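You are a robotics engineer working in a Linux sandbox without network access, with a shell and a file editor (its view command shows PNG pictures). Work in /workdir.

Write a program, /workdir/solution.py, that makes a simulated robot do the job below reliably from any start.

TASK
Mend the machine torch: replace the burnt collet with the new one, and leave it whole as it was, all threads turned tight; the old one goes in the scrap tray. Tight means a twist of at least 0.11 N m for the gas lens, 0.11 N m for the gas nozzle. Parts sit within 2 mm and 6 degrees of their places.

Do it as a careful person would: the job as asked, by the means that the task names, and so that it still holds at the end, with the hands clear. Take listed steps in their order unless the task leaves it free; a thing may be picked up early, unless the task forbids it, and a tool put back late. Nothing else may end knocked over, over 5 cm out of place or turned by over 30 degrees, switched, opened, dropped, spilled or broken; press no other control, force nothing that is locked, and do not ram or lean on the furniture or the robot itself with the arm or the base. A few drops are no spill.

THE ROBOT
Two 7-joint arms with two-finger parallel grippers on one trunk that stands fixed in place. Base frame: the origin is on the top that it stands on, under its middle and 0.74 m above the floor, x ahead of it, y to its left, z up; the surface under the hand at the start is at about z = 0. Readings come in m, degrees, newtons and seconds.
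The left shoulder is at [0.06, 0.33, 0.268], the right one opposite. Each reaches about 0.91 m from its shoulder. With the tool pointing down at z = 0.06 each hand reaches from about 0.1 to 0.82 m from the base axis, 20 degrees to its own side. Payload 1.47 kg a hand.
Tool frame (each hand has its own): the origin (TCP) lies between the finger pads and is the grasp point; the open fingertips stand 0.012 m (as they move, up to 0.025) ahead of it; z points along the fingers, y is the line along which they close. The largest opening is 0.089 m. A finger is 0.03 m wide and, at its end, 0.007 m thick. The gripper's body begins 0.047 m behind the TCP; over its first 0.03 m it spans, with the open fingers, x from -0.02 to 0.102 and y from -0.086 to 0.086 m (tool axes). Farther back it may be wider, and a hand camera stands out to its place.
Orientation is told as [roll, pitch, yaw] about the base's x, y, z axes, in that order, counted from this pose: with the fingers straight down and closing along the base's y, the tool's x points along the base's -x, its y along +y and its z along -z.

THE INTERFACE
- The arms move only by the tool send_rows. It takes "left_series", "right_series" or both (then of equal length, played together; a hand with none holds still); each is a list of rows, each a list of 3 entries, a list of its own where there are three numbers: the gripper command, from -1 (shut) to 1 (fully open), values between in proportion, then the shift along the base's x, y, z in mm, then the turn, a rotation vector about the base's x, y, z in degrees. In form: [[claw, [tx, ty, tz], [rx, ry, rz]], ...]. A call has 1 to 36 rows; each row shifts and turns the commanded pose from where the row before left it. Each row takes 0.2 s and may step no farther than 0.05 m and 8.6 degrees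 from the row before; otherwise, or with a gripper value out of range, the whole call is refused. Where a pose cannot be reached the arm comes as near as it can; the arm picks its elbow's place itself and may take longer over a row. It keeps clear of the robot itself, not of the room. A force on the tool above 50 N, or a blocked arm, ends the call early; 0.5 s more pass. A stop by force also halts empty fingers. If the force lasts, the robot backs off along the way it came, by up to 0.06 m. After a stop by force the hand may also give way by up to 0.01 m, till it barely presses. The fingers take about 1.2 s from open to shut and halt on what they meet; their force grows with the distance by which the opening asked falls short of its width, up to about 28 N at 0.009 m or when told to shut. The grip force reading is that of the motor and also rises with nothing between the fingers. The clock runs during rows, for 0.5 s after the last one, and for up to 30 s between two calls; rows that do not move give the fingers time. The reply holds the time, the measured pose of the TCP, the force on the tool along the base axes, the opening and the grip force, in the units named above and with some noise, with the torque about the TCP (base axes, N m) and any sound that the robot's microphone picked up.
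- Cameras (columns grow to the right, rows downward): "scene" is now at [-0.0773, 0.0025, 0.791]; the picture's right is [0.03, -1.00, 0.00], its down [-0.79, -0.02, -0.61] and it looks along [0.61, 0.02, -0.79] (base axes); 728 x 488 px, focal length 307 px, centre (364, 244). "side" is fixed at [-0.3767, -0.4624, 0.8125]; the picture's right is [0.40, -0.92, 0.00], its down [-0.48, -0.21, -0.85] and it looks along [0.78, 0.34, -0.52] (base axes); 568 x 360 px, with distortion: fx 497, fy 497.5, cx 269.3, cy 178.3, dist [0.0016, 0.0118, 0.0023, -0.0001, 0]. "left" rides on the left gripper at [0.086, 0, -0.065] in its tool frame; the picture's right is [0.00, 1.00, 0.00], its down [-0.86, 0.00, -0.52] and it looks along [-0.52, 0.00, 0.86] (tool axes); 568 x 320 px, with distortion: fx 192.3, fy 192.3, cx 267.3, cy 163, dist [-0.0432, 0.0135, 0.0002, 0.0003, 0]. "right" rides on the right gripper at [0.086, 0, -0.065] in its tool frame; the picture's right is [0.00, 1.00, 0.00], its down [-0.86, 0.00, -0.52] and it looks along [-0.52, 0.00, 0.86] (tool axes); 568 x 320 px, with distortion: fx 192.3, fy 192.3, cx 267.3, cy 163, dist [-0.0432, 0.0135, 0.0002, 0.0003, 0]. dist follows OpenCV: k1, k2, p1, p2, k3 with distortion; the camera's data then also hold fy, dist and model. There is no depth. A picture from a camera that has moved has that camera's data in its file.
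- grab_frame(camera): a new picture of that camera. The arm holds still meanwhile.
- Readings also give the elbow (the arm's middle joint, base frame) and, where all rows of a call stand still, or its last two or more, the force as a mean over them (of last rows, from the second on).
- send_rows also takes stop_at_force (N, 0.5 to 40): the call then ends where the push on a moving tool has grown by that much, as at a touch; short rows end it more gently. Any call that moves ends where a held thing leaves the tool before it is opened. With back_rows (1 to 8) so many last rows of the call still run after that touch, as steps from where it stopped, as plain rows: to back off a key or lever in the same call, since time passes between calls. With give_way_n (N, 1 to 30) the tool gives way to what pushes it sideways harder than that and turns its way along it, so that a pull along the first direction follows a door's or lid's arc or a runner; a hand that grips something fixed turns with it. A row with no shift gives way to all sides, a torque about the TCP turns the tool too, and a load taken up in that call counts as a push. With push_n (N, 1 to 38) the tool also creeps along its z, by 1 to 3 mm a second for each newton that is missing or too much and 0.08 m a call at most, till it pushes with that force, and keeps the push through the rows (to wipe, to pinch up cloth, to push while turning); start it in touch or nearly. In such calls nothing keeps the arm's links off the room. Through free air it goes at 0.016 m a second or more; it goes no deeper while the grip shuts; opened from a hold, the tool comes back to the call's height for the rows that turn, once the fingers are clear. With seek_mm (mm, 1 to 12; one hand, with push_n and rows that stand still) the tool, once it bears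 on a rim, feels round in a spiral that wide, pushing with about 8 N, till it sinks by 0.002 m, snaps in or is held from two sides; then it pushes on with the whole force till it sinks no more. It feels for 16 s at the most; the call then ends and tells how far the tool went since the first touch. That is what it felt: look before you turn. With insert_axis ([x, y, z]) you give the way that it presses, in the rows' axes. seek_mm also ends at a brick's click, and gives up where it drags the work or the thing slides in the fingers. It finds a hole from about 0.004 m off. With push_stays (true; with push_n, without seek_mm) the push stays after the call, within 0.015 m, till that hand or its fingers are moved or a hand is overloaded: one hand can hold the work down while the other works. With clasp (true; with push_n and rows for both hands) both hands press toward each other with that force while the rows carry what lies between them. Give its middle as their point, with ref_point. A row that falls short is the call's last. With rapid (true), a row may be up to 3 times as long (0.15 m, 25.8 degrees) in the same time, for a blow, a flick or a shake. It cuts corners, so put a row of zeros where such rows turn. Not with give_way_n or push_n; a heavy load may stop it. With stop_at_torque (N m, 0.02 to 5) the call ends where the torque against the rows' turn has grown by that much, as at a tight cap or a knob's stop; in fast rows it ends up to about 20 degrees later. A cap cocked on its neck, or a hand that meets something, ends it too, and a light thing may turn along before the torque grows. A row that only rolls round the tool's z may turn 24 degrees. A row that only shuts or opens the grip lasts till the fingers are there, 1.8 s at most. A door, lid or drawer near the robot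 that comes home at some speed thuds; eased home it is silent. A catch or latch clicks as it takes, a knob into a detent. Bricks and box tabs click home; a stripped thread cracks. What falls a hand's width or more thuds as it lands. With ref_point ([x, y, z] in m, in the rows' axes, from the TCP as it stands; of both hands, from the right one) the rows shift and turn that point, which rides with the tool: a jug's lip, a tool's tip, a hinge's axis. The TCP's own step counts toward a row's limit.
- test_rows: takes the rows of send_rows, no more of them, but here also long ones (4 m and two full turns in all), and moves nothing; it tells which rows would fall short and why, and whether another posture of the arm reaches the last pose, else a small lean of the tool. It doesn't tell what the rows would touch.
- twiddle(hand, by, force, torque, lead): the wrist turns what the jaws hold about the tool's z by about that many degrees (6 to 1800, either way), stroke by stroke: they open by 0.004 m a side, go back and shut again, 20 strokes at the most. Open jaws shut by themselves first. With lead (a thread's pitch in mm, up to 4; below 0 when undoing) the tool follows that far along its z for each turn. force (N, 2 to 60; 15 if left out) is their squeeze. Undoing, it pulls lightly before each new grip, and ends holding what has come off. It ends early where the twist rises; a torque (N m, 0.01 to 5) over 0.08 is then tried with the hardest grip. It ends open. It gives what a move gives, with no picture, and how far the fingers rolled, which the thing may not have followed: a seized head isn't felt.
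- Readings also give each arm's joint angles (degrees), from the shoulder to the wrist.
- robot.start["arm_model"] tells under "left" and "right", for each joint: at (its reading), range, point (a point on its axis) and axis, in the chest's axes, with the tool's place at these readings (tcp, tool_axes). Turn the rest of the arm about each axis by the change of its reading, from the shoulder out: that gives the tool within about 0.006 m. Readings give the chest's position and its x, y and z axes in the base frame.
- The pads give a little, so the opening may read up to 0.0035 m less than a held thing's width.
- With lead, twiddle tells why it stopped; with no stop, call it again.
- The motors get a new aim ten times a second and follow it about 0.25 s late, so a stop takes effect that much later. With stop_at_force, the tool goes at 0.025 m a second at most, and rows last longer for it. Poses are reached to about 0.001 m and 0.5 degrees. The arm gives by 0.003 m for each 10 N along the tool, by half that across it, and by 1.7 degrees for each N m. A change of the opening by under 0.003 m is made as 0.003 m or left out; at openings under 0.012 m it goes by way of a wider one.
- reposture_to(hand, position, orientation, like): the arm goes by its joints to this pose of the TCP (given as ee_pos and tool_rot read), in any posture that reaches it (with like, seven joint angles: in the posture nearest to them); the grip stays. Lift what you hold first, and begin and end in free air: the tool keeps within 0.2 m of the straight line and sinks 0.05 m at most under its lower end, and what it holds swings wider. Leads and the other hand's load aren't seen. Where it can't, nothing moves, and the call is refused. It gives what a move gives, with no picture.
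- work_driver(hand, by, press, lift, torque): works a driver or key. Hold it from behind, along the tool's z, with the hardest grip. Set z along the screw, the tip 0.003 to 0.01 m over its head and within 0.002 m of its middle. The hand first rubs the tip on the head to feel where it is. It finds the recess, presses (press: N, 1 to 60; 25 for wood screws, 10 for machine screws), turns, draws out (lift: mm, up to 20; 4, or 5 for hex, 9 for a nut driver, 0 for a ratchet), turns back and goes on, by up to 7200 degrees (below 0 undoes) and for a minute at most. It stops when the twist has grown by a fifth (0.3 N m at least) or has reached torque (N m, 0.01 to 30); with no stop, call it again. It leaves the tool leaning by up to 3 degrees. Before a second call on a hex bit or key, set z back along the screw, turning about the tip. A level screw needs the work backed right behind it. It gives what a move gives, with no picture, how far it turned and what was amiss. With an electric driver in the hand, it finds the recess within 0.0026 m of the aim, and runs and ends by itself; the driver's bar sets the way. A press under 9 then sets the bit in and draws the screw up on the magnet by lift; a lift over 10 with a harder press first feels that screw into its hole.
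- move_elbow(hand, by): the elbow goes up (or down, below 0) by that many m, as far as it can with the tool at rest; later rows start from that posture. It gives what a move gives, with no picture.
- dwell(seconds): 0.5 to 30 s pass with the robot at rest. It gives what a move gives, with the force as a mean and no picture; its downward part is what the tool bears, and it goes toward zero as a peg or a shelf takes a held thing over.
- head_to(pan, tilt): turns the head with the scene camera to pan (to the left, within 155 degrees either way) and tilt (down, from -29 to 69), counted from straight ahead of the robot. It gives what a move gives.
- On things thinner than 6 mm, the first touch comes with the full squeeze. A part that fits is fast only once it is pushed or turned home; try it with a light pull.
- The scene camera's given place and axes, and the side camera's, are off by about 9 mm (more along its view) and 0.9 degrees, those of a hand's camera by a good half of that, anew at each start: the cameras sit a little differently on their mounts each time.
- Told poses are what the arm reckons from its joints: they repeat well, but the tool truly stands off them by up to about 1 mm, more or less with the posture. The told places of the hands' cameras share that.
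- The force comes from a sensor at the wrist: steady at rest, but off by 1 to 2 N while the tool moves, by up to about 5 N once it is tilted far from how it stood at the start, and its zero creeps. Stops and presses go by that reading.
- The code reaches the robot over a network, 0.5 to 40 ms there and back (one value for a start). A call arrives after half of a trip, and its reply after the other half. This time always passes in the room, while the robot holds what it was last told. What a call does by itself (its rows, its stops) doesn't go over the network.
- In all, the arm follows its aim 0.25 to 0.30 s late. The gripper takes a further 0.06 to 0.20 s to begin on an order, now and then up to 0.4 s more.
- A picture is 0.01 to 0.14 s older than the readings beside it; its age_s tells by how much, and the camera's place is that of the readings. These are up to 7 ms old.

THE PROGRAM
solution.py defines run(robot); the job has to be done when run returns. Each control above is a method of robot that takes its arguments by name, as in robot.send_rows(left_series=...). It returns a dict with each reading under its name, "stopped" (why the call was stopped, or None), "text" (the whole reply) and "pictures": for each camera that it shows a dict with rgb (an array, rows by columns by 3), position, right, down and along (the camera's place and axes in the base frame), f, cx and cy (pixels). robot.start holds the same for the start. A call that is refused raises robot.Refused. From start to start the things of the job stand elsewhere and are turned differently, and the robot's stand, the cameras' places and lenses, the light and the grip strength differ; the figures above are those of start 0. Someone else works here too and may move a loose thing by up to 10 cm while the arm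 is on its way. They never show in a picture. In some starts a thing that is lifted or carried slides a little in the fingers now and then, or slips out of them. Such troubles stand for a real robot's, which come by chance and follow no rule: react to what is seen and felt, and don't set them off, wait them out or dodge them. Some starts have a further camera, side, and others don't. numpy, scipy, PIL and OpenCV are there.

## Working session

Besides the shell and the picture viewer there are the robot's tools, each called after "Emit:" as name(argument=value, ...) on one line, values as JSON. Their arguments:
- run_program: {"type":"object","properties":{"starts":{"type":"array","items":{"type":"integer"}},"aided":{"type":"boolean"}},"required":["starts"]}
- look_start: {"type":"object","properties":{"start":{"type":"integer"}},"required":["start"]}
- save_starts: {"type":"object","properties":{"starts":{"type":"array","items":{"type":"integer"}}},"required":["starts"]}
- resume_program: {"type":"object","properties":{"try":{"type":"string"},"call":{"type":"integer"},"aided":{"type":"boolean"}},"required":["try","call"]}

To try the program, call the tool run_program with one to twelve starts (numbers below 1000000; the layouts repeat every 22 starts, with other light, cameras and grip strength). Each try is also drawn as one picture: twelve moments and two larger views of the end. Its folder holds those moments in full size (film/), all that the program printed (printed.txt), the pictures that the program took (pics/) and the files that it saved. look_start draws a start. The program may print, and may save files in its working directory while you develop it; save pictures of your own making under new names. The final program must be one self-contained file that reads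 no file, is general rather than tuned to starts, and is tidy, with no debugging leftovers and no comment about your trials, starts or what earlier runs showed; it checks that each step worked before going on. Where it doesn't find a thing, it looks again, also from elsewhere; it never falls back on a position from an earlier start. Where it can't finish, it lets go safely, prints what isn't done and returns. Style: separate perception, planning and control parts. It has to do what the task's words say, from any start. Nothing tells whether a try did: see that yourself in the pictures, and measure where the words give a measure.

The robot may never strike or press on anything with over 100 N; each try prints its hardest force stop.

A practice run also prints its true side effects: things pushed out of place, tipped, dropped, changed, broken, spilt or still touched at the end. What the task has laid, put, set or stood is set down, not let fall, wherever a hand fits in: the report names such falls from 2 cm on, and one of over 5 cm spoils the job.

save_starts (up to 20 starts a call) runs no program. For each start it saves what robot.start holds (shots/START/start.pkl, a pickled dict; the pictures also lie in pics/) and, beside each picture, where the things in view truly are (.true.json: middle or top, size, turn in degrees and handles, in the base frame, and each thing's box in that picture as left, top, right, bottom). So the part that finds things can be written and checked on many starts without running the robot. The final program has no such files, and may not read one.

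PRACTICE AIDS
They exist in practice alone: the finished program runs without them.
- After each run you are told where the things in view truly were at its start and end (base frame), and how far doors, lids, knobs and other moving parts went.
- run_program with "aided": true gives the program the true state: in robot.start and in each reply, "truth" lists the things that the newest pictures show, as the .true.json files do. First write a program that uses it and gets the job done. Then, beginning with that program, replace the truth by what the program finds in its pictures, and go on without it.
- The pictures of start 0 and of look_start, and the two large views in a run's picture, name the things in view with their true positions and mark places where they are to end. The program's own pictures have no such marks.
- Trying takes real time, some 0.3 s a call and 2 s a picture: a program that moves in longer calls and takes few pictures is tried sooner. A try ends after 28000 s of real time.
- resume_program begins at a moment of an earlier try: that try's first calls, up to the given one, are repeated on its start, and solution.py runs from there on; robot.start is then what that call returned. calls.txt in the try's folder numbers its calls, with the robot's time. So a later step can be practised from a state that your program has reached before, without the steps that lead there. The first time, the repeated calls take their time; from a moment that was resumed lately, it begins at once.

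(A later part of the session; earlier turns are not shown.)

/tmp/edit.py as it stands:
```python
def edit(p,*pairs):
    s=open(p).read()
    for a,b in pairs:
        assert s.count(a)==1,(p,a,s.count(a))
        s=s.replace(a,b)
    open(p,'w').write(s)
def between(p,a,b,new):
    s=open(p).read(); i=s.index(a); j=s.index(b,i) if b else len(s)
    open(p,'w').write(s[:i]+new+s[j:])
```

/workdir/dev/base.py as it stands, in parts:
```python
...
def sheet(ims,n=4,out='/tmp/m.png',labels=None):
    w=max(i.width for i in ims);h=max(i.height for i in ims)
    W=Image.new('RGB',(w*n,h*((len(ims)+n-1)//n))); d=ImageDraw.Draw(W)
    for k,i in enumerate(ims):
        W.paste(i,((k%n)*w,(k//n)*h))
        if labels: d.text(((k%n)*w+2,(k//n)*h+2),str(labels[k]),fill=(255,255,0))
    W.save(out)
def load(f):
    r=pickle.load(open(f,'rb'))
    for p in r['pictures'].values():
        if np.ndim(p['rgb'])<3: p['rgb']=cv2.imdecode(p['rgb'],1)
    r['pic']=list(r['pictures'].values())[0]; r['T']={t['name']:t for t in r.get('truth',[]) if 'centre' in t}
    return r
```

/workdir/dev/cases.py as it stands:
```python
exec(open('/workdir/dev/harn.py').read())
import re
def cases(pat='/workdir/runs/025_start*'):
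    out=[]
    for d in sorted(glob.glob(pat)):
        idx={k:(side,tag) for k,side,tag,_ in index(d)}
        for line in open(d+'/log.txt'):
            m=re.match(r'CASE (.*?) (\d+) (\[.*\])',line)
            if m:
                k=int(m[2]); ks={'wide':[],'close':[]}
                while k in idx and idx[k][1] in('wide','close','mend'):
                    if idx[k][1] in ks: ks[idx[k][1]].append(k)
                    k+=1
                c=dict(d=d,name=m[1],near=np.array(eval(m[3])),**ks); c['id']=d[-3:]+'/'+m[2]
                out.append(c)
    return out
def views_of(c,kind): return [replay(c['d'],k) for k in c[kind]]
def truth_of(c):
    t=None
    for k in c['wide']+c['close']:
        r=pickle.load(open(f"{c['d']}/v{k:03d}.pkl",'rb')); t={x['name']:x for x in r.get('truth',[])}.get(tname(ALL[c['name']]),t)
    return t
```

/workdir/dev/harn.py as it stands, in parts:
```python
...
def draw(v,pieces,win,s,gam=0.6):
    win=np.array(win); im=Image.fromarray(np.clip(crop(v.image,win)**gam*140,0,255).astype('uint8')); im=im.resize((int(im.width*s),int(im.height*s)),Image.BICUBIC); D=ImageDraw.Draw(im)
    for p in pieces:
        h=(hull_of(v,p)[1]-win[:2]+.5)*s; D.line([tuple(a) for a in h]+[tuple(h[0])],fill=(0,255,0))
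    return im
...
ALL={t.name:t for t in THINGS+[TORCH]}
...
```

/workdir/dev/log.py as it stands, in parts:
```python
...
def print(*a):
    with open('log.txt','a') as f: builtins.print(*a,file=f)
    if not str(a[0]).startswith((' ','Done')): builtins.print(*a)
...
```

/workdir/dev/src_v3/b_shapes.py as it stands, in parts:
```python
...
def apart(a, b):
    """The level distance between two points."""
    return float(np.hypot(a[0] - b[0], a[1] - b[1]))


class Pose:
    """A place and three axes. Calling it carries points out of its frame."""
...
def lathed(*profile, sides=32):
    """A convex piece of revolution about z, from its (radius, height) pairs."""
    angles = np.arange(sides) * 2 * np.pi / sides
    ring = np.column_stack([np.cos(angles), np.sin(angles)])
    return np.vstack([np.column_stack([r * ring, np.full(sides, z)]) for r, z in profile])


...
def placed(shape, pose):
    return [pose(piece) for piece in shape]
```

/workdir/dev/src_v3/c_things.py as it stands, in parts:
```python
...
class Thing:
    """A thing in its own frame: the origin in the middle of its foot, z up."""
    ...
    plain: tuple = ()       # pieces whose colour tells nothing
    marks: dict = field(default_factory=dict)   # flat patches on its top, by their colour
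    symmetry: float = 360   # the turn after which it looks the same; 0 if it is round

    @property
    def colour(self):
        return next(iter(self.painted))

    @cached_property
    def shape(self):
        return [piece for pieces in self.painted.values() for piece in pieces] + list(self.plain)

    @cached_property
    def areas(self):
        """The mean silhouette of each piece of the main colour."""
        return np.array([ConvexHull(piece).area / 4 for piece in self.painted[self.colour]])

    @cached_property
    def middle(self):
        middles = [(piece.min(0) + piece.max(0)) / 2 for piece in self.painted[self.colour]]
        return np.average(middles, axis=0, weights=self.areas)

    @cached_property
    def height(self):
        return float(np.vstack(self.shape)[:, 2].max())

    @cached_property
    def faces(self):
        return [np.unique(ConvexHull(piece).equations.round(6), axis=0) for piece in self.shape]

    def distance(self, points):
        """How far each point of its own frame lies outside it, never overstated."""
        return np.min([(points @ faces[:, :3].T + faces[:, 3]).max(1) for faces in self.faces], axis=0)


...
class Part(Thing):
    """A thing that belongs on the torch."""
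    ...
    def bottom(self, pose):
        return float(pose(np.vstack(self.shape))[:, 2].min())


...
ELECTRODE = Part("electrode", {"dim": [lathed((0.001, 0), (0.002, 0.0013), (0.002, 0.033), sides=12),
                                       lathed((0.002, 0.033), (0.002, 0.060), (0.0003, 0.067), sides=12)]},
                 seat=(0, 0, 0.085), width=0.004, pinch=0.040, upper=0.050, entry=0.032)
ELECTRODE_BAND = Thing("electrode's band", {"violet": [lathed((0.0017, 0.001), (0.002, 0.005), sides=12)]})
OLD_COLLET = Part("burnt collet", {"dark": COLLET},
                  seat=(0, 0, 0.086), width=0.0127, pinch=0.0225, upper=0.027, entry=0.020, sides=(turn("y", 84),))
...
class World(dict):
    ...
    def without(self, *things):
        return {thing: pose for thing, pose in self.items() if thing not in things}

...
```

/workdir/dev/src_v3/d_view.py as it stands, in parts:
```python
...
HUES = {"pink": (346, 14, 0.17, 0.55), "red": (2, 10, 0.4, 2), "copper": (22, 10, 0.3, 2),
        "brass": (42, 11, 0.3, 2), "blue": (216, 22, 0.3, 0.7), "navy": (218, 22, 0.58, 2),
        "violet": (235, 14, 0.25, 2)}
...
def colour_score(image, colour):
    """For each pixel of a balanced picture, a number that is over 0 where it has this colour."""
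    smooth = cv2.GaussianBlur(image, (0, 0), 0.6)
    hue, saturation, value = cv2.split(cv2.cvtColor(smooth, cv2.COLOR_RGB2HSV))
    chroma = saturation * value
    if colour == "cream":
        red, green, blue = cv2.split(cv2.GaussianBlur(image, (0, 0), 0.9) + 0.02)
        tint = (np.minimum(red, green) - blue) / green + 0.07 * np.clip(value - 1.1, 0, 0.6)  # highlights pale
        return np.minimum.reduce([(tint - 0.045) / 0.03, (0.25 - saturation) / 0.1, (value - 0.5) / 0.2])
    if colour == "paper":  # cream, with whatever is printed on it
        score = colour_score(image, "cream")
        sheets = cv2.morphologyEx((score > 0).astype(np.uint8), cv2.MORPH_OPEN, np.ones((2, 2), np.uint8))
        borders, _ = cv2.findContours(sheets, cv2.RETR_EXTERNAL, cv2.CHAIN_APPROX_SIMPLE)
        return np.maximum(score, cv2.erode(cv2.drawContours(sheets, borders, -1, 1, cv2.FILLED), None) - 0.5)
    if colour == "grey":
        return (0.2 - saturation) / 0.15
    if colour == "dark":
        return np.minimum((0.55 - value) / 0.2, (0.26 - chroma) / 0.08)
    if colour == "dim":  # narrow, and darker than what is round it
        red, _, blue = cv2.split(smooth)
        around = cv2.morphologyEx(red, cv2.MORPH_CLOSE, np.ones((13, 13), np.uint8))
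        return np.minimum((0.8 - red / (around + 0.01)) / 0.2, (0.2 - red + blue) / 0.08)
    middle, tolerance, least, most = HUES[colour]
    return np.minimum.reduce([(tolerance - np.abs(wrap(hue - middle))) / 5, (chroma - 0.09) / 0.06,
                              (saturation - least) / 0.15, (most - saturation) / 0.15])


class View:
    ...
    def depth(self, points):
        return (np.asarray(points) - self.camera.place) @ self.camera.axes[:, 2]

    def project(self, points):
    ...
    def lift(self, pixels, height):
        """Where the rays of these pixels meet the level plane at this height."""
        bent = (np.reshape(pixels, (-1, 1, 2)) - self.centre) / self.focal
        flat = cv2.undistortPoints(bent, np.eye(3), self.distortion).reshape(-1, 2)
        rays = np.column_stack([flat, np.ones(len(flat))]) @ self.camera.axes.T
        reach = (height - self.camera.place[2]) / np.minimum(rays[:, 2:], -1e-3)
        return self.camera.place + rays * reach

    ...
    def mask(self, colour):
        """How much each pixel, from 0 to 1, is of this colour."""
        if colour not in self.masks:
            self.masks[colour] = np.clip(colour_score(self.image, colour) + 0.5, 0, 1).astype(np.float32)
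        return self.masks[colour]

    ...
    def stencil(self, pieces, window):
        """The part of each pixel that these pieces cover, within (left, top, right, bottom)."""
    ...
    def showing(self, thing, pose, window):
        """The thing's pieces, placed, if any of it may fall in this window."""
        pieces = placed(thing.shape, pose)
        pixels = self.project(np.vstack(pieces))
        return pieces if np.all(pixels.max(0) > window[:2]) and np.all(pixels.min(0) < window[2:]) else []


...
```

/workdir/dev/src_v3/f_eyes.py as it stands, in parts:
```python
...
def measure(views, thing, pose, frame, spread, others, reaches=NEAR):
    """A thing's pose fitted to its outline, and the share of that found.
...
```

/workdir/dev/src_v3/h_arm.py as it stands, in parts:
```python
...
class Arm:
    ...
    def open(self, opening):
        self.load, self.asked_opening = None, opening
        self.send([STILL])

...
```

View /tmp/m.png

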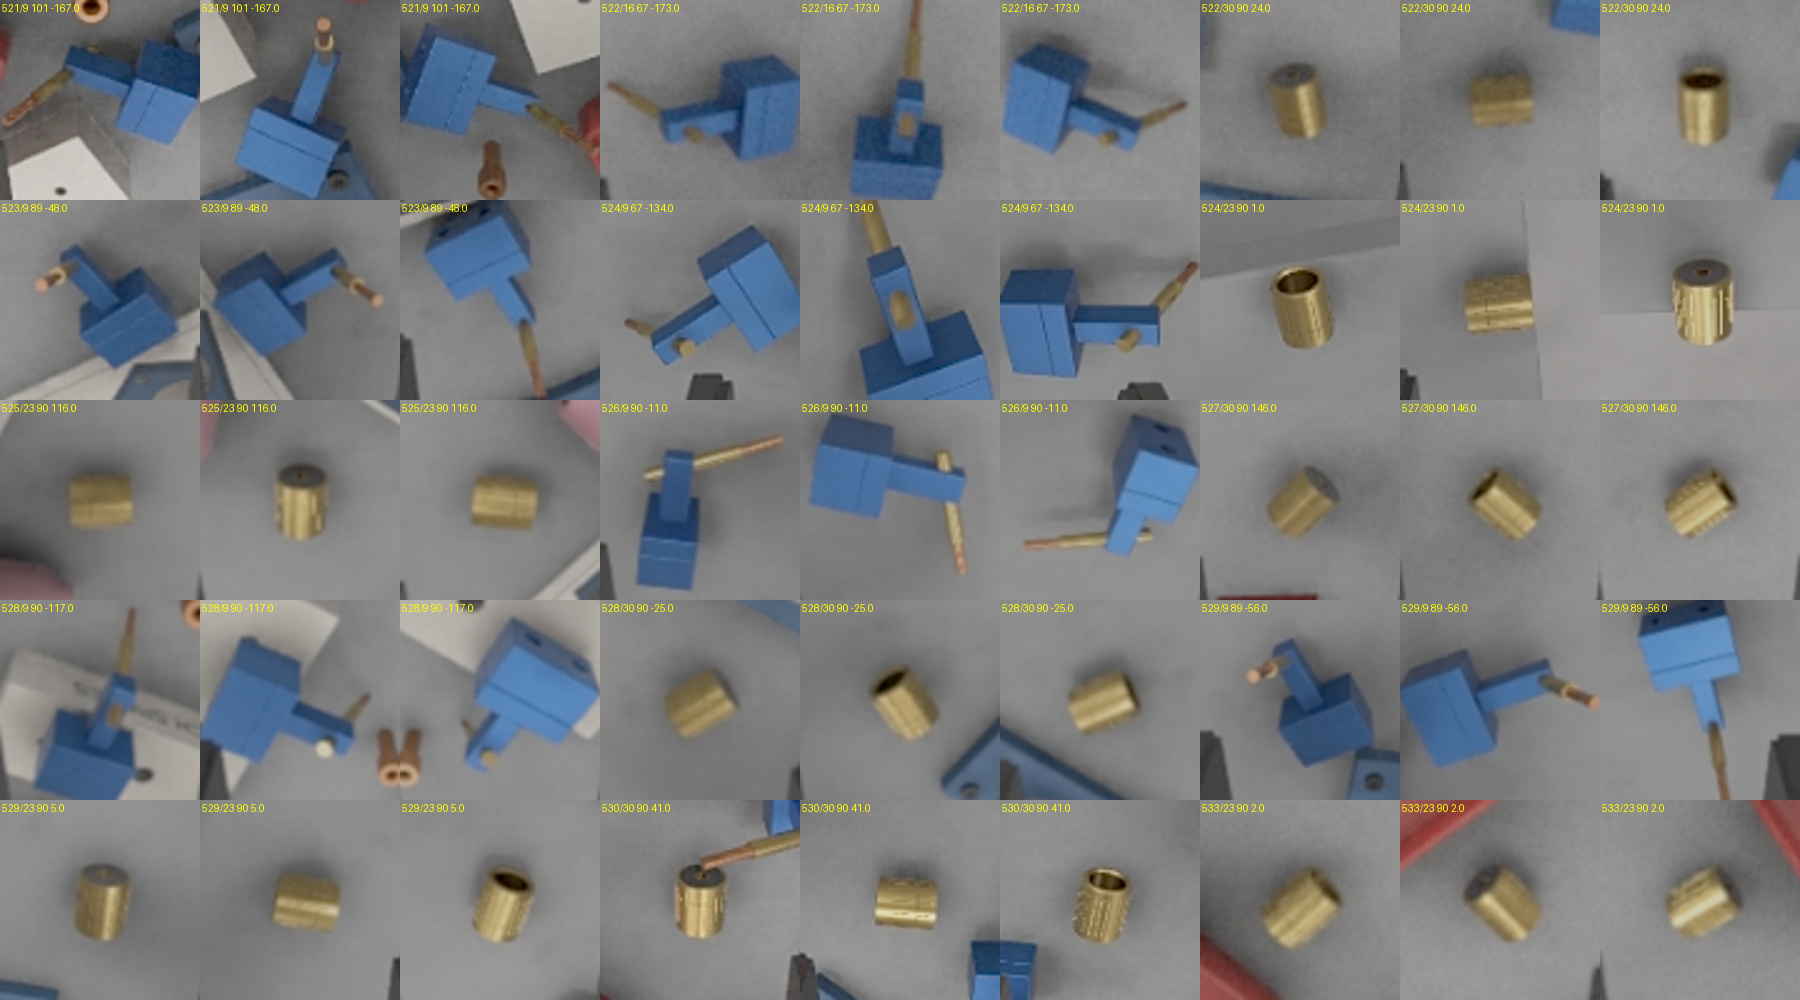

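```bash
cd /workdir; python3 - <<'E'
exec(open('dev/edit.py').read())
edit('src/c_things.py',('''    def distance(self, points):''','''    @cached_property
    def skin(self):
        """For each colour: points strewn evenly over its surface, and their outward normals."""
        chance, skin = np.random.default_rng(0), {}
        hulls = [(colour, ConvexHull(piece)) for colour, pieces in self.painted.items() for piece in pieces]
        density = 500 / sum(hull.area for _, hull in hulls)
        for colour, hull in hulls:
            corners = hull.points[hull.simplices]
            areas = np.linalg.norm(np.cross(corners[:, 1] - corners[:, 0], corners[:, 2] - corners[:, 0]), axis=1)
            faces = np.searchsorted(np.cumsum(areas) / 2 * density, np.arange(0.5, hull.area * density - 0.5))
            points = (chance.dirichlet((1, 1, 1), len(faces))[..., None] * corners[faces]).sum(1)
            normals = hull.equations[faces, :3]
            for point, normal, gap in zip(points, normals, self.distance(points + 0.0002 * normals)):
                marks = [mark for mark, discs in self.marks.items() for flat in discs
                         if np.linalg.norm(point - flat.mean(0)) < np.ptp(flat[:, 0]) / 2]
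                if gap > 0:
                    skin.setdefault(marks[0] if marks else colour, []).append((point, normal))
        return {colour: np.swapaxes(pairs, 0, 1) for colour, pairs in skin.items()}

    def distance(self, points):'''),
('''OLD_COLLET = Part(''','''BARE_ELECTRODE = Thing("bare electrode", {**ELECTRODE_BAND.painted,
                                          "wiry": [lathed((0.0015, 0.005), (0.0015, 0.062), sides=12)]})
OLD_COLLET = Part('''))
edit('src/d_view.py',('''    middle, tolerance, least, most = HUES[colour]''','''    if colour == "wiry":  # narrow, and darker than what is round it or glinting
        red = smooth[..., 0]
        around = cv2.medianBlur(np.clip(100 * red, 0, 255).astype(np.uint8), 11) / np.float32(100)
        return (cv2.GaussianBlur(np.abs(red - around), (0, 0), 0.8) / (around + 0.2) - 0.05) / 0.08
    middle, tolerance, least, most = HUES[colour]'''))
E
cat > dev/new_fit.py <<'E'


def evidence(view, colour, others):
    """For each pixel, from -1 to 1, how much it tells that a thing of this colour is there and not one of the others."""
    window = (0, 0, *view.image.shape[1::-1])
    alike = [piece for other, at in others.items() for piece in placed(other.painted.get(colour, ()), at)]
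    unsure = cv2.dilate(view.stencil(view.own + alike, window), None)
    hidden = view.stencil([piece for other in others.items() for piece in view.showing(*other, window)], window)
    return np.pad(((1 - unsure) * np.maximum(2 * view.mask(colour) - 1, 0.7 * hidden - 1))[1:-1, 1:-1], 1)


def read(view, image, points):
    """The image's values where an array of points falls in the view."""
    pixels = view.project(points.reshape(-1, 3)).reshape(*points.shape[:-1], 2).astype(np.float32)
    return cv2.remap(image, pixels[..., 0], pixels[..., 1], cv2.INTER_LINEAR, borderMode=cv2.BORDER_REPLICATE)


def sightings(views, thing, others):
    """The places at which the views agree on a patch of the thing's colour, the likeliest first."""
    size, found = np.sqrt(thing.areas.sum()), []
    signs = [np.maximum(evidence(view, thing.colour, others), 0) for view in views]
    for view, sign in zip(views, signs):
        _, _, stats, middles = cv2.connectedComponentsWithStats((sign > 0.1).astype(np.uint8))
        for pixel, area in zip(middles[1:], stats[1:, cv2.CC_STAT_AREA]):
            ray = np.vstack([view.lift(pixel, height) for height in np.arange(0.002, 0.1, 0.002)])
            due = (size * view.focal[0] / max(view.depth(ray[5]), 0.03)) ** 2
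            if 0.1 < area / due < 4:
                ball = 0.3 * size * np.vstack([np.eye(3), -np.eye(3), np.zeros(3)])
                votes = np.mean([read(other, seen, ray[:, None] + ball).mean(1) for other, seen in zip(views, signs)], axis=0)
                votes = votes * (1 - 2 * ray[:, 2])
                found.append((votes.max(), np.average(ray, axis=0, weights=votes ** 8 + 1e-30)))
    spots = []
    for vote, spot in sorted(found, key=lambda entry: -entry[0]):
        if all(np.linalg.norm(spot - other) > 0.015 for _, other in spots):
            spots.append((vote, spot))
    return spots


def tumble(views, thing, spot, others, kept=24):
    """The pose, however turned, in which a thing near this spot best covers its colours; and how well it does."""
    chance = np.random.default_rng(0)
    signs = {colour: [evidence(view, colour, others) for view in views] for colour in thing.skin}

    def scores(middles, turns):
        axes, covered, whole = turns.as_matrix().transpose(0, 2, 1), 0.0, 0.0
        for colour, (points, normals) in thing.skin.items():
            points, normals = middles[:, None] + (points - thing.middle) @ axes, normals @ axes
            for view, sign in zip(views, signs[colour]):
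                toward = view.camera.place - spot
                facing = np.maximum(normals @ toward / np.linalg.norm(toward), 0)
                covered, whole = covered + (facing * read(view, sign, points)).sum(1), whole + facing.sum(1)
        return covered, whole

    turns = Rotation.random(2000, random_state=0)
    middles = np.tile(spot, (2000, 1))
    best = np.argsort(-scores(middles, turns)[0])[:kept]
    middles, turns = middles[best], turns[best]
    for spread in 0.75 ** np.arange(12):
        tries = 40
        nudges = chance.normal(size=(2, len(middles), tries, 3)) * spread * np.linspace(0, 1, tries)[:, None]
        middles = (middles[:, None] + 0.004 * nudges[0]).reshape(-1, 3)
        turns = Rotation.from_rotvec(0.3 * nudges[1].reshape(-1, 3)) * turns[np.repeat(np.arange(len(turns)), tries)]
        covered, whole = scores(middles, turns)
        best = covered.reshape(-1, tries).argmax(1) + np.arange(0, len(covered), tries)
        middles, turns, covered, whole = middles[best], turns[best], covered[best], whole[best]
    k = np.argmax(covered)
    return Pose(middles[k], turns[k].as_matrix()) * Pose(-thing.middle), float(covered[k] / whole[k])
E
cat > /tmp/t1.py <<'E'
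exec(open('/workdir/dev/cases.py').read()); exec(open('/workdir/dev/new_fit.py').read())
C=pickle.load(open('/workdir/dev/cases.pkl','rb'))
def mid(th,p): c=np.vstack(th.shape); return p((c.min(0)+c.max(0))/2)
for c in C:
    t=c['t']; part=ALL[c['name']]; look=BARE_ELECTRODE if part is ELECTRODE else part
    if t['centre'][2]>0.08: continue
    vs=views_of(c,'wide'); others=vs[0].world.without(part); t0=time.time()
    s=sightings(vs,look,others); d=[np.linalg.norm(p-t['centre']) for _,p in s]
    k=next((i for i,x in enumerate(d) if x<0.04),None)
    print(c['id'],c['name'],t['tilt'],'far %.2f'%apart(c['near'],t['centre']),'rank',k,'of',len(s),'vote',None if k is None else round(s[k][0],2),'others',[round(v,2) for i,(v,_) in enumerate(s) if d[i]>=0.04][:4],'%.1fs'%(time.time()-t0))
E
python3 /tmp/t1.py | sed 's/np.float64//g' | sort -k2,3
```

```text
520/51 burnt collet 85 far 0.07 rank 1 of 64 vote 0.85 others [(0.85), (0.6), (0.57), (0.56)] 0.3s
521/49 burnt collet 85 far 0.02 rank 2 of 59 vote 0.52 others [(0.73), (0.56), (0.51), (0.5)] 0.2s
522/51 burnt collet 0 far 0.00 rank 4 of 54 vote 0.48 others [(0.81), (0.53), (0.53), (0.5)] 0.2s
524/44 burnt collet 85 far 0.01 rank 0 of 51 vote 0.55 others [(0.48), (0.46), (0.46), (0.43)] 0.2s
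525/44 burnt collet 85 far 0.04 rank 0 of 64 vote 0.9 others [(0.62), (0.59), (0.46), (0.44)] 0.3s
526/44 burnt collet 0 far 0.04 rank 1 of 47 vote 0.66 others [(0.72), (0.5), (0.42), (0.33)] 0.1s
527/51 burnt collet 0 far 0.00 rank 1 of 50 vote 0.6 others [(0.68), (0.51), (0.41), (0.39)] 0.2s
528/44 burnt collet 0 far 0.04 rank 0 of 51 vote 0.72 others [(0.7), (0.53), (0.4), (0.4)] 0.1s
529/44 burnt collet 0 far 0.01 rank 2 of 55 vote 0.63 others [(0.73), (0.68), (0.4), (0.39)] 0.2s
530/51 burnt collet 0 far 0.01 rank 1 of 70 vote 0.58 others [(0.76), (0.54), (0.46), (0.42)] 0.3s
533/37 burnt collet 85 far 0.07 rank 1 of 37 vote 0.77 others [(0.91), (0.57), (0.46), (0.45)] 0.2s
525/37 electrode 104 far 0.06 rank 0 of 120 vote 0.83 others [(0.67), (0.43), (0.39), (0.35)] 0.3s
527/44 electrode 4 far 0.00 rank None of 73 vote None others [(0.36), (0.32), (0.28), (0.22)] 0.2s
520/37 electrode 90 far 0.06 rank 1 of 50 vote 0.28 others [(0.29), (0.22), (0.21), (0.21)] 0.1s
521/30 electrode 90 far 0.05 rank 0 of 95 vote 0.77 others [(0.29), (0.27), (0.23), (0.22)] 0.2s
522/44 electrode 90 far 0.07 rank 43 of 154 vote 0.12 others [(0.47), (0.35), (0.3), (0.29)] 0.3s
524/37 electrode 90 far 0.03 rank 0 of 27 vote 0.61 others [(0.22), (0.2), (0.15), (0.14)] 0.1s
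526/37 electrode 90 far 0.03 rank 11 of 74 vote 0.09 others [(0.19), (0.18), (0.15), (0.14)] 0.1s
528/37 electrode 90 far 0.13 rank 4 of 65 vote 0.22 others [(0.24), (0.22), (0.22), (0.22)] 0.2s
529/30 electrode 90 far 0.08 rank None of 50 vote None others [(0.37), (0.27), (0.21), (0.18)] 0.1s
530/37 electrode 90 far 0.01 rank 0 of 69 vote 0.67 others [(0.35), (0.35), (0.16), (0.15)] 0.1s
533/30 electrode 90 far 0.08 rank 0 of 139 vote 0.62 others [(0.41), (0.33), (0.33), (0.28)] 0.3s
520/30 gas lens 0 far 0.10 rank 0 of 3 vote 0.08 others [(0.05), (0.04)] 0.0s
521/23 gas lens 0 far 0.28 rank None of 2 vote None others [(0.39), (0.37)] 0.0s
522/30 gas lens 90 far 0.02 rank 0 of 1 vote 0.96 others [] 0.0s
524/23 gas lens 90 far 0.28 rank 0 of 3 vote 0.33 others [(0.26), (0.21)] 0.0s
525/23 gas lens 90 far 0.08 rank 0 of 3 vote 0.9 others [(0.23), (0.04)] 0.1s
526/23 gas lens 0 far 0.01 rank 0 of 3 vote 0.66 others [(0.35), (0.16)] 0.0s
527/30 gas lens 90 far 0.18 rank 0 of 1 vote 0.99 others [] 0.0s
528/30 gas lens 90 far 0.03 rank 0 of 12 vote 0.98 others [(0.22), (0.22), (0.19), (0.18)] 0.1s
529/23 gas lens 90 far 0.01 rank 0 of 2 vote 0.94 others [(0.09)] 0.0s
530/30 gas lens 90 far 0.03 rank 0 of 11 vote 0.98 others [(0.26), (0.23), (0.22), (0.22)] 0.1s
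533/23 gas lens 90 far 0.03 rank 0 of 8 vote 0.94 others [(0.25), (0.23), (0.16), (0.16)] 0.1s
520/16 gas nozzle 90 far 0.03 rank 0 of 6 vote 0.99 others [(0.41), (0.4), (0.14), (0.11)] 0.1s
521/16 gas nozzle 90 far 0.18 rank 0 of 2 vote 0.79 others [(0.35)] 0.1s
522/23 gas nozzle 90 far 0.14 rank 0 of 3 vote 0.99 others [(0.34), (0.26)] 0.1s
523/23 gas nozzle 90 far 0.05 rank 0 of 4 vote 0.98 others [(0.37), (0.31), (0.29)] 0.1s
524/16 gas nozzle 0 far 0.22 rank 0 of 3 vote 0.64 others [(0.35), (0.24)] 0.1s
525/16 gas nozzle 90 far 0.13 rank 0 of 6 vote 0.98 others [(0.49), (0.24), (0.24), (0.17)] 0.1s
526/16 gas nozzle 0 far 0.00 rank 0 of 2 vote 0.95 others [(0.22)] 0.1s
527/23 gas nozzle 0 far 0.01 rank 0 of 6 vote 0.98 others [(0.36), (0.28), (0.16), (0.08)] 0.1s
528/16 gas nozzle 0 far 0.02 rank 0 of 4 vote 0.97 others [(0.26), (0.22), (0.22)] 0.1s
529/16 gas nozzle 90 far 0.11 rank 0 of 3 vote 0.97 others [(0.34), (0.09)] 0.0s
530/16 gas nozzle 0 far 0.00 rank 0 of 6 vote 0.97 others [(0.43), (0.25), (0.24), (0.14)] 0.1s
533/16 gas nozzle 0 far 0.00 rank 0 of 7 vote 0.97 others [(0.34), (0.28), (0.16), (0.14)] 0.2s
521/56 new collet 0 far 0.03 rank 0 of 8 vote 0.86 others [(0.56), (0.28), (0.16), (0.14)] 0.1s
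522/63 new collet 85 far 0.12 rank 0 of 7 vote 0.89 others [(0.21), (0.14), (0.12), (0.09)] 0.1s
523/46 new collet 85 far 0.10 rank 0 of 6 vote 0.92 others [(0.19), (0.19), (0.17), (0.08)] 0.0s
524/51 new collet 0 far 0.06 rank 0 of 7 vote 0.86 others [(0.22), (0.16), (0.13), (0.11)] 0.1s
525/52 new collet 0 far 0.07 rank 0 of 8 vote 0.71 others [(0.26), (0.26), (0.22), (0.1)] 0.0s
526/51 new collet 85 far 0.12 rank 0 of 7 vote 0.79 others [(0.18), (0.13), (0.08), (0.07)] 0.1s
527/58 new collet 0 far 0.00 rank 0 of 5 vote 0.87 others [(0.24), (0.21), (0.18), (0.16)] 0.0s
528/51 new collet 61 far 0.04 rank 0 of 2 vote 0.91 others [(0.08)] 0.0s
529/51 new collet 0 far 0.00 rank 0 of 7 vote 0.79 others [(0.22), (0.14), (0.12), (0.11)] 0.0s
530/58 new collet 85 far 0.06 rank 0 of 4 vote 0.77 others [(0.36), (0.11), (0.1)] 0.0s
533/44 new collet 0 far 0.00 rank 0 of 4 vote 0.88 others [(0.12), (0.11), (0.07)] 0.0s
520/9 wire guide 0 far 0.01 rank 0 of 12 vote 0.86 others [(0.28), (0.28), (0.25), (0.22)] 0.1s
521/9 wire guide 101 far 0.19 rank 0 of 10 vote 0.7 others [(0.33), (0.33), (0.24), (0.2)] 0.1s
522/16 wire guide 67 far 0.10 rank 0 of 9 vote 0.96 others [(0.33), (0.3), (0.2), (0.19)] 0.1s
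523/9 wire guide 89 far 0.04 rank 0 of 10 vote 0.99 others [(0.33), (0.27), (0.24), (0.18)] 0.1s
524/9 wire guide 67 far 0.17 rank 0 of 9 vote 0.83 others [(0.28), (0.23), (0.19), (0.19)] 0.1s
525/9 wire guide 0 far 0.11 rank None of 9 vote None others [(0.87), (0.33), (0.22), (0.21)] 0.1s
526/9 wire guide 90 far 0.23 rank 0 of 10 vote 0.74 others [(0.43), (0.33), (0.33), (0.22)] 0.1s
527/16 wire guide 0 far 0.02 rank 0 of 8 vote 0.85 others [(0.33), (0.2), (0.15), (0.14)] 0.1s
528/9 wire guide 90 far 0.18 rank 0 of 9 vote 0.33 others [(0.32), (0.22), (0.21), (0.15)] 0.1s
529/9 wire guide 89 far 0.11 rank 0 of 10 vote 0.74 others [(0.33), (0.32), (0.22), (0.17)] 0.0s
530/9 wire guide 0 far 0.01 rank 0 of 11 vote 0.87 others [(0.33), (0.33), (0.25), (0.23)] 0.1s
533/9 wire guide 0 far 0.01 rank 0 of 5 vote 0.92 others [(0.27), (0.21), (0.11), (0.05)] 0.1s
```

```bash
cd /workdir; cat > /tmp/t2.py <<'E'
exec(open('/workdir/dev/cases.py').read()); exec(open('/workdir/dev/new_fit.py').read())
from multiprocessing import Pool
cv2.setNumThreads(1)
C=pickle.load(open('/workdir/dev/cases.pkl','rb'))
def mid(th,p): c=np.vstack(th.shape); return p((c.min(0)+c.max(0))/2)
def tilt(p): return np.degrees(np.arccos(np.clip(p.axes[2,2],-1,1)))
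def one(c):
    t=c['t']; part=ALL[c['name']]; look=BARE_ELECTRODE if part is ELECTRODE else part
    vs=views_of(c,'close'); others=vs[0].world.without(part); t0=time.time()
    s=sightings(vs,look,others); d=[np.linalg.norm(p-t['centre']) for _,p in s]
    k=next((i for i,x in enumerate(d) if x<0.04),None)
    if k is None: return c['id']+' '+c['name']+' not sighted',None
    pose,sc=tumble(vs,look,s[k][1],others)
    txt=f"{c['id']} {c['name']} rank {k} vote {s[k][0]:.2f} ({max([v for i,(v,_) in enumerate(s) if d[i]>=0.04],default=0):.2f}) score {sc:.2f} err {np.round(1000*(mid(part,pose)-t['centre']),1)} tilt {tilt(pose):.0f}/{t['tilt']} low {1000*part.bottom(pose):.1f}"
    if part is not ELECTRODE:
        fit,share=measure(vs,part,pose,Pose(pose(part.middle),pose.axes),(0.002,0.002,0.002,5,5,5 if part.symmetry else 0),others)
        txt+=f" | share {share:.2f} err {np.round(1000*(mid(part,fit)-t['centre']),1)} tilt {tilt(fit):.0f} low {1000*part.bottom(fit):.1f}"
    else: fit=pose
    return txt+' %.1fs'%(time.time()-t0),[draw(v,placed(part.shape,fit),around(v,t['centre'],36),2) for v in vs]
sel=[c for c in C if c['t']['centre'][2]<0.08 and (len(sys.argv)<2 or c['name'] in sys.argv[1:])]
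sel.sort(key=lambda c:c['name'])
ims=[]
with Pool(2) as p:
    for txt,im in p.imap(one,sel):
        print(txt)
        if im: ims+=im+[Image.new('RGB',(144,144))]*(3-len(im))
sheet(ims,12)
E
OMP_NUM_THREADS=1 OPENBLAS_NUM_THREADS=1 python3 /tmp/t2.py
```

```text
520/51 burnt collet rank 2 vote 0.90 (0.93) score 0.91 err [-0.1 -0.5 -1.2] tilt 85/85 low -2.0 | share 0.99 err [-0.  -0.1 -0.1] tilt 84 low -0.9 2.7s
521/49 burnt collet rank 4 vote 0.56 (0.88) score 0.40 err [ 1.6 -2.7 -0.5] tilt 87/85 low 2.4 | share 0.00 err [ 1.6 -2.7 -0.5] tilt 87 low 2.4 2.2s
522/51 burnt collet rank 0 vote 0.72 (0.61) score 0.39 err [ 1.2 -0.5  0. ] tilt 11/0 low 4.2 | share 0.61 err [ 1.5 -1.2 -1.9] tilt 5 low 2.3 1.9s
524/44 burnt collet rank 0 vote 0.61 (0.56) score 0.46 err [-0.3  1.  -1.9] tilt 80/85 low 0.5 | share 0.00 err [-0.3  1.  -1.9] tilt 80 low 0.5 1.6s
525/44 burnt collet rank 0 vote 0.98 (0.76) score 0.94 err [-0.3 -0.9 -1.5] tilt 85/85 low -2.4 | share 0.99 err [-0.2 -1.1 -0. ] tilt 85 low -0.9 2.2s
526/44 burnt collet rank 0 vote 0.86 (0.85) score 0.76 err [-0.6 -0.1 -1.9] tilt 1/0 low -1.4 | share 0.58 err [ 0.  -0.4 -1.6] tilt 2 low -1.2 2.0s
527/51 burnt collet rank 0 vote 0.66 (0.52) score 0.36 err [ 0.3 -0.6  0.3] tilt 11/0 low 4.5 | share 0.83 err [ 0.7  0.  -1.1] tilt 0 low 3.4 2.4s
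528/44 burnt collet rank 0 vote 0.78 (0.53) score 0.57 err [ 0.4 -1.5  0.1] tilt 7/0 low 4.3 | share 0.89 err [ 0.9  0.4 -1.1] tilt 6 low 3.2 3.3s
529/44 burnt collet rank 0 vote 0.75 (0.48) score 0.48 err [-1.  -0.4 -2.4] tilt 3/0 low 1.9 | share 0.79 err [ 1.   0.4 -1.7] tilt 5 low 2.6 2.5s
530/51 burnt collet rank 1 vote 0.72 (0.76) score 0.50 err [ 1.2 -0.5 -0.7] tilt 10/0 low 3.5 | share 0.94 err [ 0.6 -0.3 -1.2] tilt 1 low 3.3 2.4s
533/37 burnt collet rank 0 vote 0.90 (0.87) score 0.86 err [-0.1 -0.3 -1.4] tilt 87/85 low 9.5 | share 0.92 err [-1.1  0.9 -0.2] tilt 88 low 10.5 2.7s
520/37 electrode rank 0 vote 0.63 (0.20) score 0.70 err [-1.5 -0.2 -2.3] tilt 93/90 low -3.7 4.6s
521/30 electrode rank 0 vote 0.98 (0.39) score 0.84 err [-0.7 -2.2 -0.7] tilt 90/90 low -0.8 5.6s
522/44 electrode rank 0 vote 0.88 (0.26) score 0.79 err [ 1.9  0.4 -0.5] tilt 92/90 low -1.3 3.2s
524/37 electrode rank 0 vote 0.93 (0.15) score 0.97 err [-1.6  1.3 -0.8] tilt 92/90 low 28.3 2.4s
525/37 electrode rank 0 vote 0.97 (0.44) score 0.61 err [-0.1 -1.8 -3.2] tilt 105/104 low -4.3 2.4s
526/37 electrode rank 0 vote 0.81 (0.20) score 0.94 err [-1.1  0.  -1.3] tilt 92/90 low 27.9 3.5s
527/44 electrode not sighted
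528/37 electrode rank 0 vote 0.94 (0.16) score 0.72 err [ 0.8  1.2 -2.9] tilt 92/90 low -3.7 3.2s
529/30 electrode rank 0 vote 0.87 (0.30) score 0.79 err [ 1.3 -0.1 -3.6] tilt 94/90 low -5.3 3.9s
530/37 electrode rank 0 vote 0.93 (0.22) score 0.99 err [ 0.4  1.1 -0.9] tilt 92/90 low 28.2 4.1s
533/30 electrode rank 0 vote 1.00 (0.40) score 0.72 err [-19.3 -49.8   0.1] tilt 89/90 low -0.3 4.6s
520/30 gas lens rank 0 vote 0.32 (0.00) score 0.27 err [-3.3  5.2 15.9] tilt 14/0 low 25.6 | share 0.51 err [-1.7  1.6 22.6] tilt 12 low 32.6 4.4s
521/23 gas lens rank 0 vote 0.85 (0.00) score 0.36 err [  0.6   5.6 -15.5] tilt 60/0 low -18.5 | share 0.43 err [  0.7   3.6 -10.1] tilt 44 low -14.0 4.8s
522/30 gas lens rank 0 vote 0.98 (0.25) score 0.75 err [ 1.2 -0.9 -0.4] tilt 100/90 low -2.5 | share 0.67 err [ 0.9 -0.4  0.2] tilt 88 low -0.2 4.3s
524/23 gas lens rank 0 vote 0.97 (0.00) score 0.81 err [0.1 1.6 0.2] tilt 93/90 low -0.6 | share 0.64 err [0.3 1.3 0.2] tilt 90 low 0.2 4.9s
525/23 gas lens rank 0 vote 0.98 (0.23) score 0.82 err [ 0.3 -0.  -0.7] tilt 95/90 low -1.8 | share 0.82 err [ 0.4 -0.3  0.1] tilt 89 low -0.1 3.7s
526/23 gas lens rank 0 vote 0.82 (0.18) score 0.31 err [ -1.2   8.1 -15.3] tilt 48/0 low -19.2 | share 0.31 err [  0.4   4.7 -11.2] tilt 44 low -15.2 3.3s
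527/30 gas lens rank 0 vote 0.99 (0.00) score 0.85 err [-0.8 -1.  -0.8] tilt 92/90 low -1.2 | share 0.79 err [-0.1 -0.6  0.5] tilt 89 low 0.3 4.3s
528/30 gas lens rank 0 vote 0.98 (0.16) score 0.85 err [ 0.1 -1.  -0.2] tilt 92/90 low -0.6 | share 0.73 err [ 0.7 -0.4  0.1] tilt 89 low -0.0 3.0s
529/23 gas lens rank 0 vote 0.98 (0.09) score 0.80 err [ 0.7 -0.9 -0.7] tilt 92/90 low -1.1 | share 0.76 err [ 0.7 -0.6  0.1] tilt 92 low -0.4 2.7s
530/30 gas lens rank 0 vote 0.98 (0.29) score 0.81 err [ 1.  -0.9  0.4] tilt 98/90 low -1.2 | share 0.80 err [ 0.6 -0.8  0.5] tilt 91 low 0.2 2.7s
533/23 gas lens rank 0 vote 0.97 (0.11) score 0.81 err [-0.6  2.7 -0.7] tilt 96/90 low -2.0 | share 0.66 err [0.1 1.3 0.8] tilt 88 low 0.4 2.0s
520/16 gas nozzle rank 0 vote 0.98 (0.33) score 0.95 err [-0.3 -0.3 -0.5] tilt 86/90 low -2.2 | share 0.90 err [-0.4  0.1 -0. ] tilt 90 low -0.2 3.9s
521/16 gas nozzle rank 0 vote 0.98 (0.00) score 0.96 err [ 0.1  0.3 -0.2] tilt 88/90 low -0.9 | share 0.92 err [-0.2  0.4 -0.1] tilt 89 low -0.5 1.9s
522/23 gas nozzle rank 0 vote 0.99 (0.00) score 0.94 err [ 0.6 -1.4 -1. ] tilt 86/90 low -2.7 | share 0.70 err [ 1.  -0.6 -0.1] tilt 92 low -0.3 4.4s
523/23 gas nozzle rank 0 vote 0.99 (0.00) score 0.95 err [1.  0.8 0.2] tilt 92/90 low -0.1 | share 0.93 err [1.1 1.1 0.6] tilt 89 low 0.1 2.4s
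524/16 gas nozzle rank 0 vote 0.64 (0.21) score 0.68 err [-0.1 -0.4 -0.8] tilt 1/0 low -1.2 | share 0.98 err [-0.5 -0.5  0.6] tilt 0 low 0.5 2.4s
525/16 gas nozzle rank 0 vote 0.98 (0.42) score 0.95 err [-0.8 -0.1 -0.8] tilt 90/90 low -0.8 | share 0.92 err [-0.5 -0.4 -0.2] tilt 89 low -0.5 4.1s
526/16 gas nozzle rank 0 vote 0.97 (0.00) score 0.88 err [ -0.3  -0.1 -14.3] tilt 178/0 low -14.7 | share 0.59 err [  0.2  -0.1 -15.8] tilt 178 low -16.2 4.9s
527/23 gas nozzle rank 0 vote 0.97 (0.31) score 0.90 err [  0.4  -0.3 -14.1] tilt 179/0 low -14.3 | share 0.82 err [  0.8  -0.5 -15.8] tilt 179 low -15.9 3.1s
528/16 gas nozzle rank 0 vote 0.96 (0.00) score 0.89 err [ -0.4  -1.6 -13.8] tilt 179/0 low -13.9 | share 0.66 err [  0.   -1.1 -15.9] tilt 180 low -16.0 3.7s
529/16 gas nozzle rank 0 vote 0.98 (0.00) score 0.95 err [-0.2 -1.1 -0.7] tilt 86/90 low -2.7 | share 0.89 err [-0.  -0.7  0.3] tilt 88 low -0.4 3.8s
530/16 gas nozzle rank 0 vote 0.97 (0.54) score 0.86 err [  0.3   0.7 -12.1] tilt 177/0 low -12.7 | share 0.75 err [  0.3   0.1 -16.1] tilt 179 low -16.2 3.6s
533/16 gas nozzle rank 0 vote 0.96 (0.29) score 0.90 err [ -0.6   1.1 -13.2] tilt 176/0 low -13.8 | share 0.71 err [ -0.4   0.3 -15.7] tilt 180 low -15.8 6.0s
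521/56 new collet rank 0 vote 0.91 (0.49) score 0.85 err [-0.1 -0.1  0.2] tilt 1/0 low 0.7 | share 0.92 err [-0.1 -0.2 -0.8] tilt 0 low -0.3 3.8s
522/63 new collet rank 0 vote 0.90 (0.18) score 0.81 err [-1.2 -0.5  1.1] tilt 80/85 low -0.7 | share 0.81 err [-0.8 -0.8  0.9] tilt 86 low -0.1 3.9s
523/46 new collet rank 0 vote 0.95 (0.05) score 0.91 err [0.8 0.9 0.5] tilt 84/85 low -0.3 | share 0.83 err [1.6 1.4 1. ] tilt 89 low -0.3 2.8s
524/51 new collet rank 0 vote 0.91 (0.00) score 0.81 err [-0.7  0.7 -0.6] tilt 1/0 low -0.1 | share 0.92 err [-0.5  0.6 -0.7] tilt 0 low -0.2 2.3s
525/52 new collet rank 0 vote 0.95 (0.40) score 0.88 err [-0.4 -0.7 -0. ] tilt 1/0 low 0.4 | share 0.95 err [-0.1 -0.9 -1. ] tilt 0 low -0.5 2.1s
526/51 new collet rank 0 vote 0.92 (0.20) score 0.84 err [0.2 0.  1.1] tilt 87/85 low 0.1 | share 0.74 err [0.3 0.1 1. ] tilt 88 low -0.2 2.0s
527/58 new collet rank 0 vote 0.92 (0.25) score 0.76 err [ 0.3  0.6 -0.3] tilt 1/0 low 0.1 | share 0.88 err [ 0.5  0.5 -1. ] tilt 0 low -0.5 2.2s
528/51 new collet rank 0 vote 0.93 (0.13) score 0.83 err [-0.8  0.1 -1.5] tilt 57/61 low -1.9 | share 0.79 err [-0.8  0.3 -0.6] tilt 62 low -0.2 2.5s
529/51 new collet rank 0 vote 0.88 (0.11) score 0.65 err [ 0.4 -0.4 -0.8] tilt 2/0 low -0.4 | share 0.88 err [ 0.7 -0.6 -1.2] tilt 1 low -0.8 2.3s
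530/58 new collet rank 0 vote 0.77 (0.46) score 0.55 err [2.6 0.1 0.3] tilt 100/85 low -3.6 | share 0.58 err [ 2.5 -0.9 -0.2] tilt 101 low -4.4 2.8s
533/44 new collet rank 0 vote 0.93 (0.27) score 0.80 err [-0.9 -0.   0.4] tilt 2/0 low 0.8 | share 0.94 err [-0.9 -0.  -0.4] tilt 1 low 0.0 1.5s
520/9 wire guide rank 0 vote 0.98 (0.14) score 0.60 err [-0.6 -1.1 -1.7] tilt 2/0 low -2.0 | share 0.80 err [-0.6 -0.3 -0.4] tilt 0 low -0.3 2.5s
521/9 wire guide rank 0 vote 0.98 (0.22) score 0.65 err [-38.1   0.8 -19.7] tilt 124/101 low -12.6 | share 0.21 err [-39.6  -0.9 -17.8] tilt 125 low -12.6 3.0s
522/16 wire guide rank 0 vote 0.95 (0.18) score 0.57 err [ 1.1 -0.6 -0.6] tilt 65/67 low -3.7 | share 0.76 err [ 0.9 -0.4  0.7] tilt 68 low -0.5 2.8s
523/9 wire guide rank 0 vote 0.99 (0.18) score 0.59 err [-11.6  -8.9 -20.2] tilt 100/89 low -10.4 | share 0.37 err [-13.3  -8.3 -24.9] tilt 102 low -15.6 2.7s
524/9 wire guide rank 0 vote 0.98 (0.18) score 0.63 err [ -6.6  -5.2 -13.8] tilt 169/67 low -31.3 | share 0.56 err [ -5.3  -4.4 -14.7] tilt 163 low -28.6 2.8s
525/9 wire guide rank 0 vote 0.77 (0.00) score 0.25 err [ 0.5  0.  -0.9] tilt 3/0 low -2.2 | share 0.52 err [ 0.5 -1.2  0.2] tilt 0 low 0.2 2.5s
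526/9 wire guide rank 0 vote 0.84 (0.24) score 0.52 err [-0.4 -0.9  2.1] tilt 97/90 low 0.7 | share 0.57 err [-0.8 -0.3  0.5] tilt 89 low -0.4 2.9s
527/16 wire guide rank 0 vote 0.95 (0.16) score 0.55 err [-1.   0.7 -0.8] tilt 4/0 low -0.6 | share 0.83 err [0.4 0.6 0.4] tilt 1 low 0.4 4.2s
528/9 wire guide rank 0 vote 0.92 (0.33) score 0.58 err [-16.3  17.5  -4.2] tilt 148/90 low -4.3 | share 0.50 err [-14.   17.6  -3.3] tilt 146 low -3.7 4.4s
529/9 wire guide rank 0 vote 0.99 (0.16) score 0.58 err [-11.6  -6.1 -17.3] tilt 97/89 low -8.0 | share 0.31 err [-13.2  -5.  -14.2] tilt 91 low -6.0 3.3s
530/9 wire guide rank 0 vote 0.98 (0.20) score 0.58 err [-0.5 -0.6 -1.2] tilt 2/0 low -1.5 | share 0.87 err [-0.  -0.4 -0.2] tilt 0 low -0.1 4.6s
533/9 wire guide rank 0 vote 0.93 (0.00) score 0.42 err [-0.5 -1.4 -2.2] tilt 4/0 low -2.4 | share 0.66 err [-0.8 -0.3  0.1] tilt 0 low 0.0 3.9s
```

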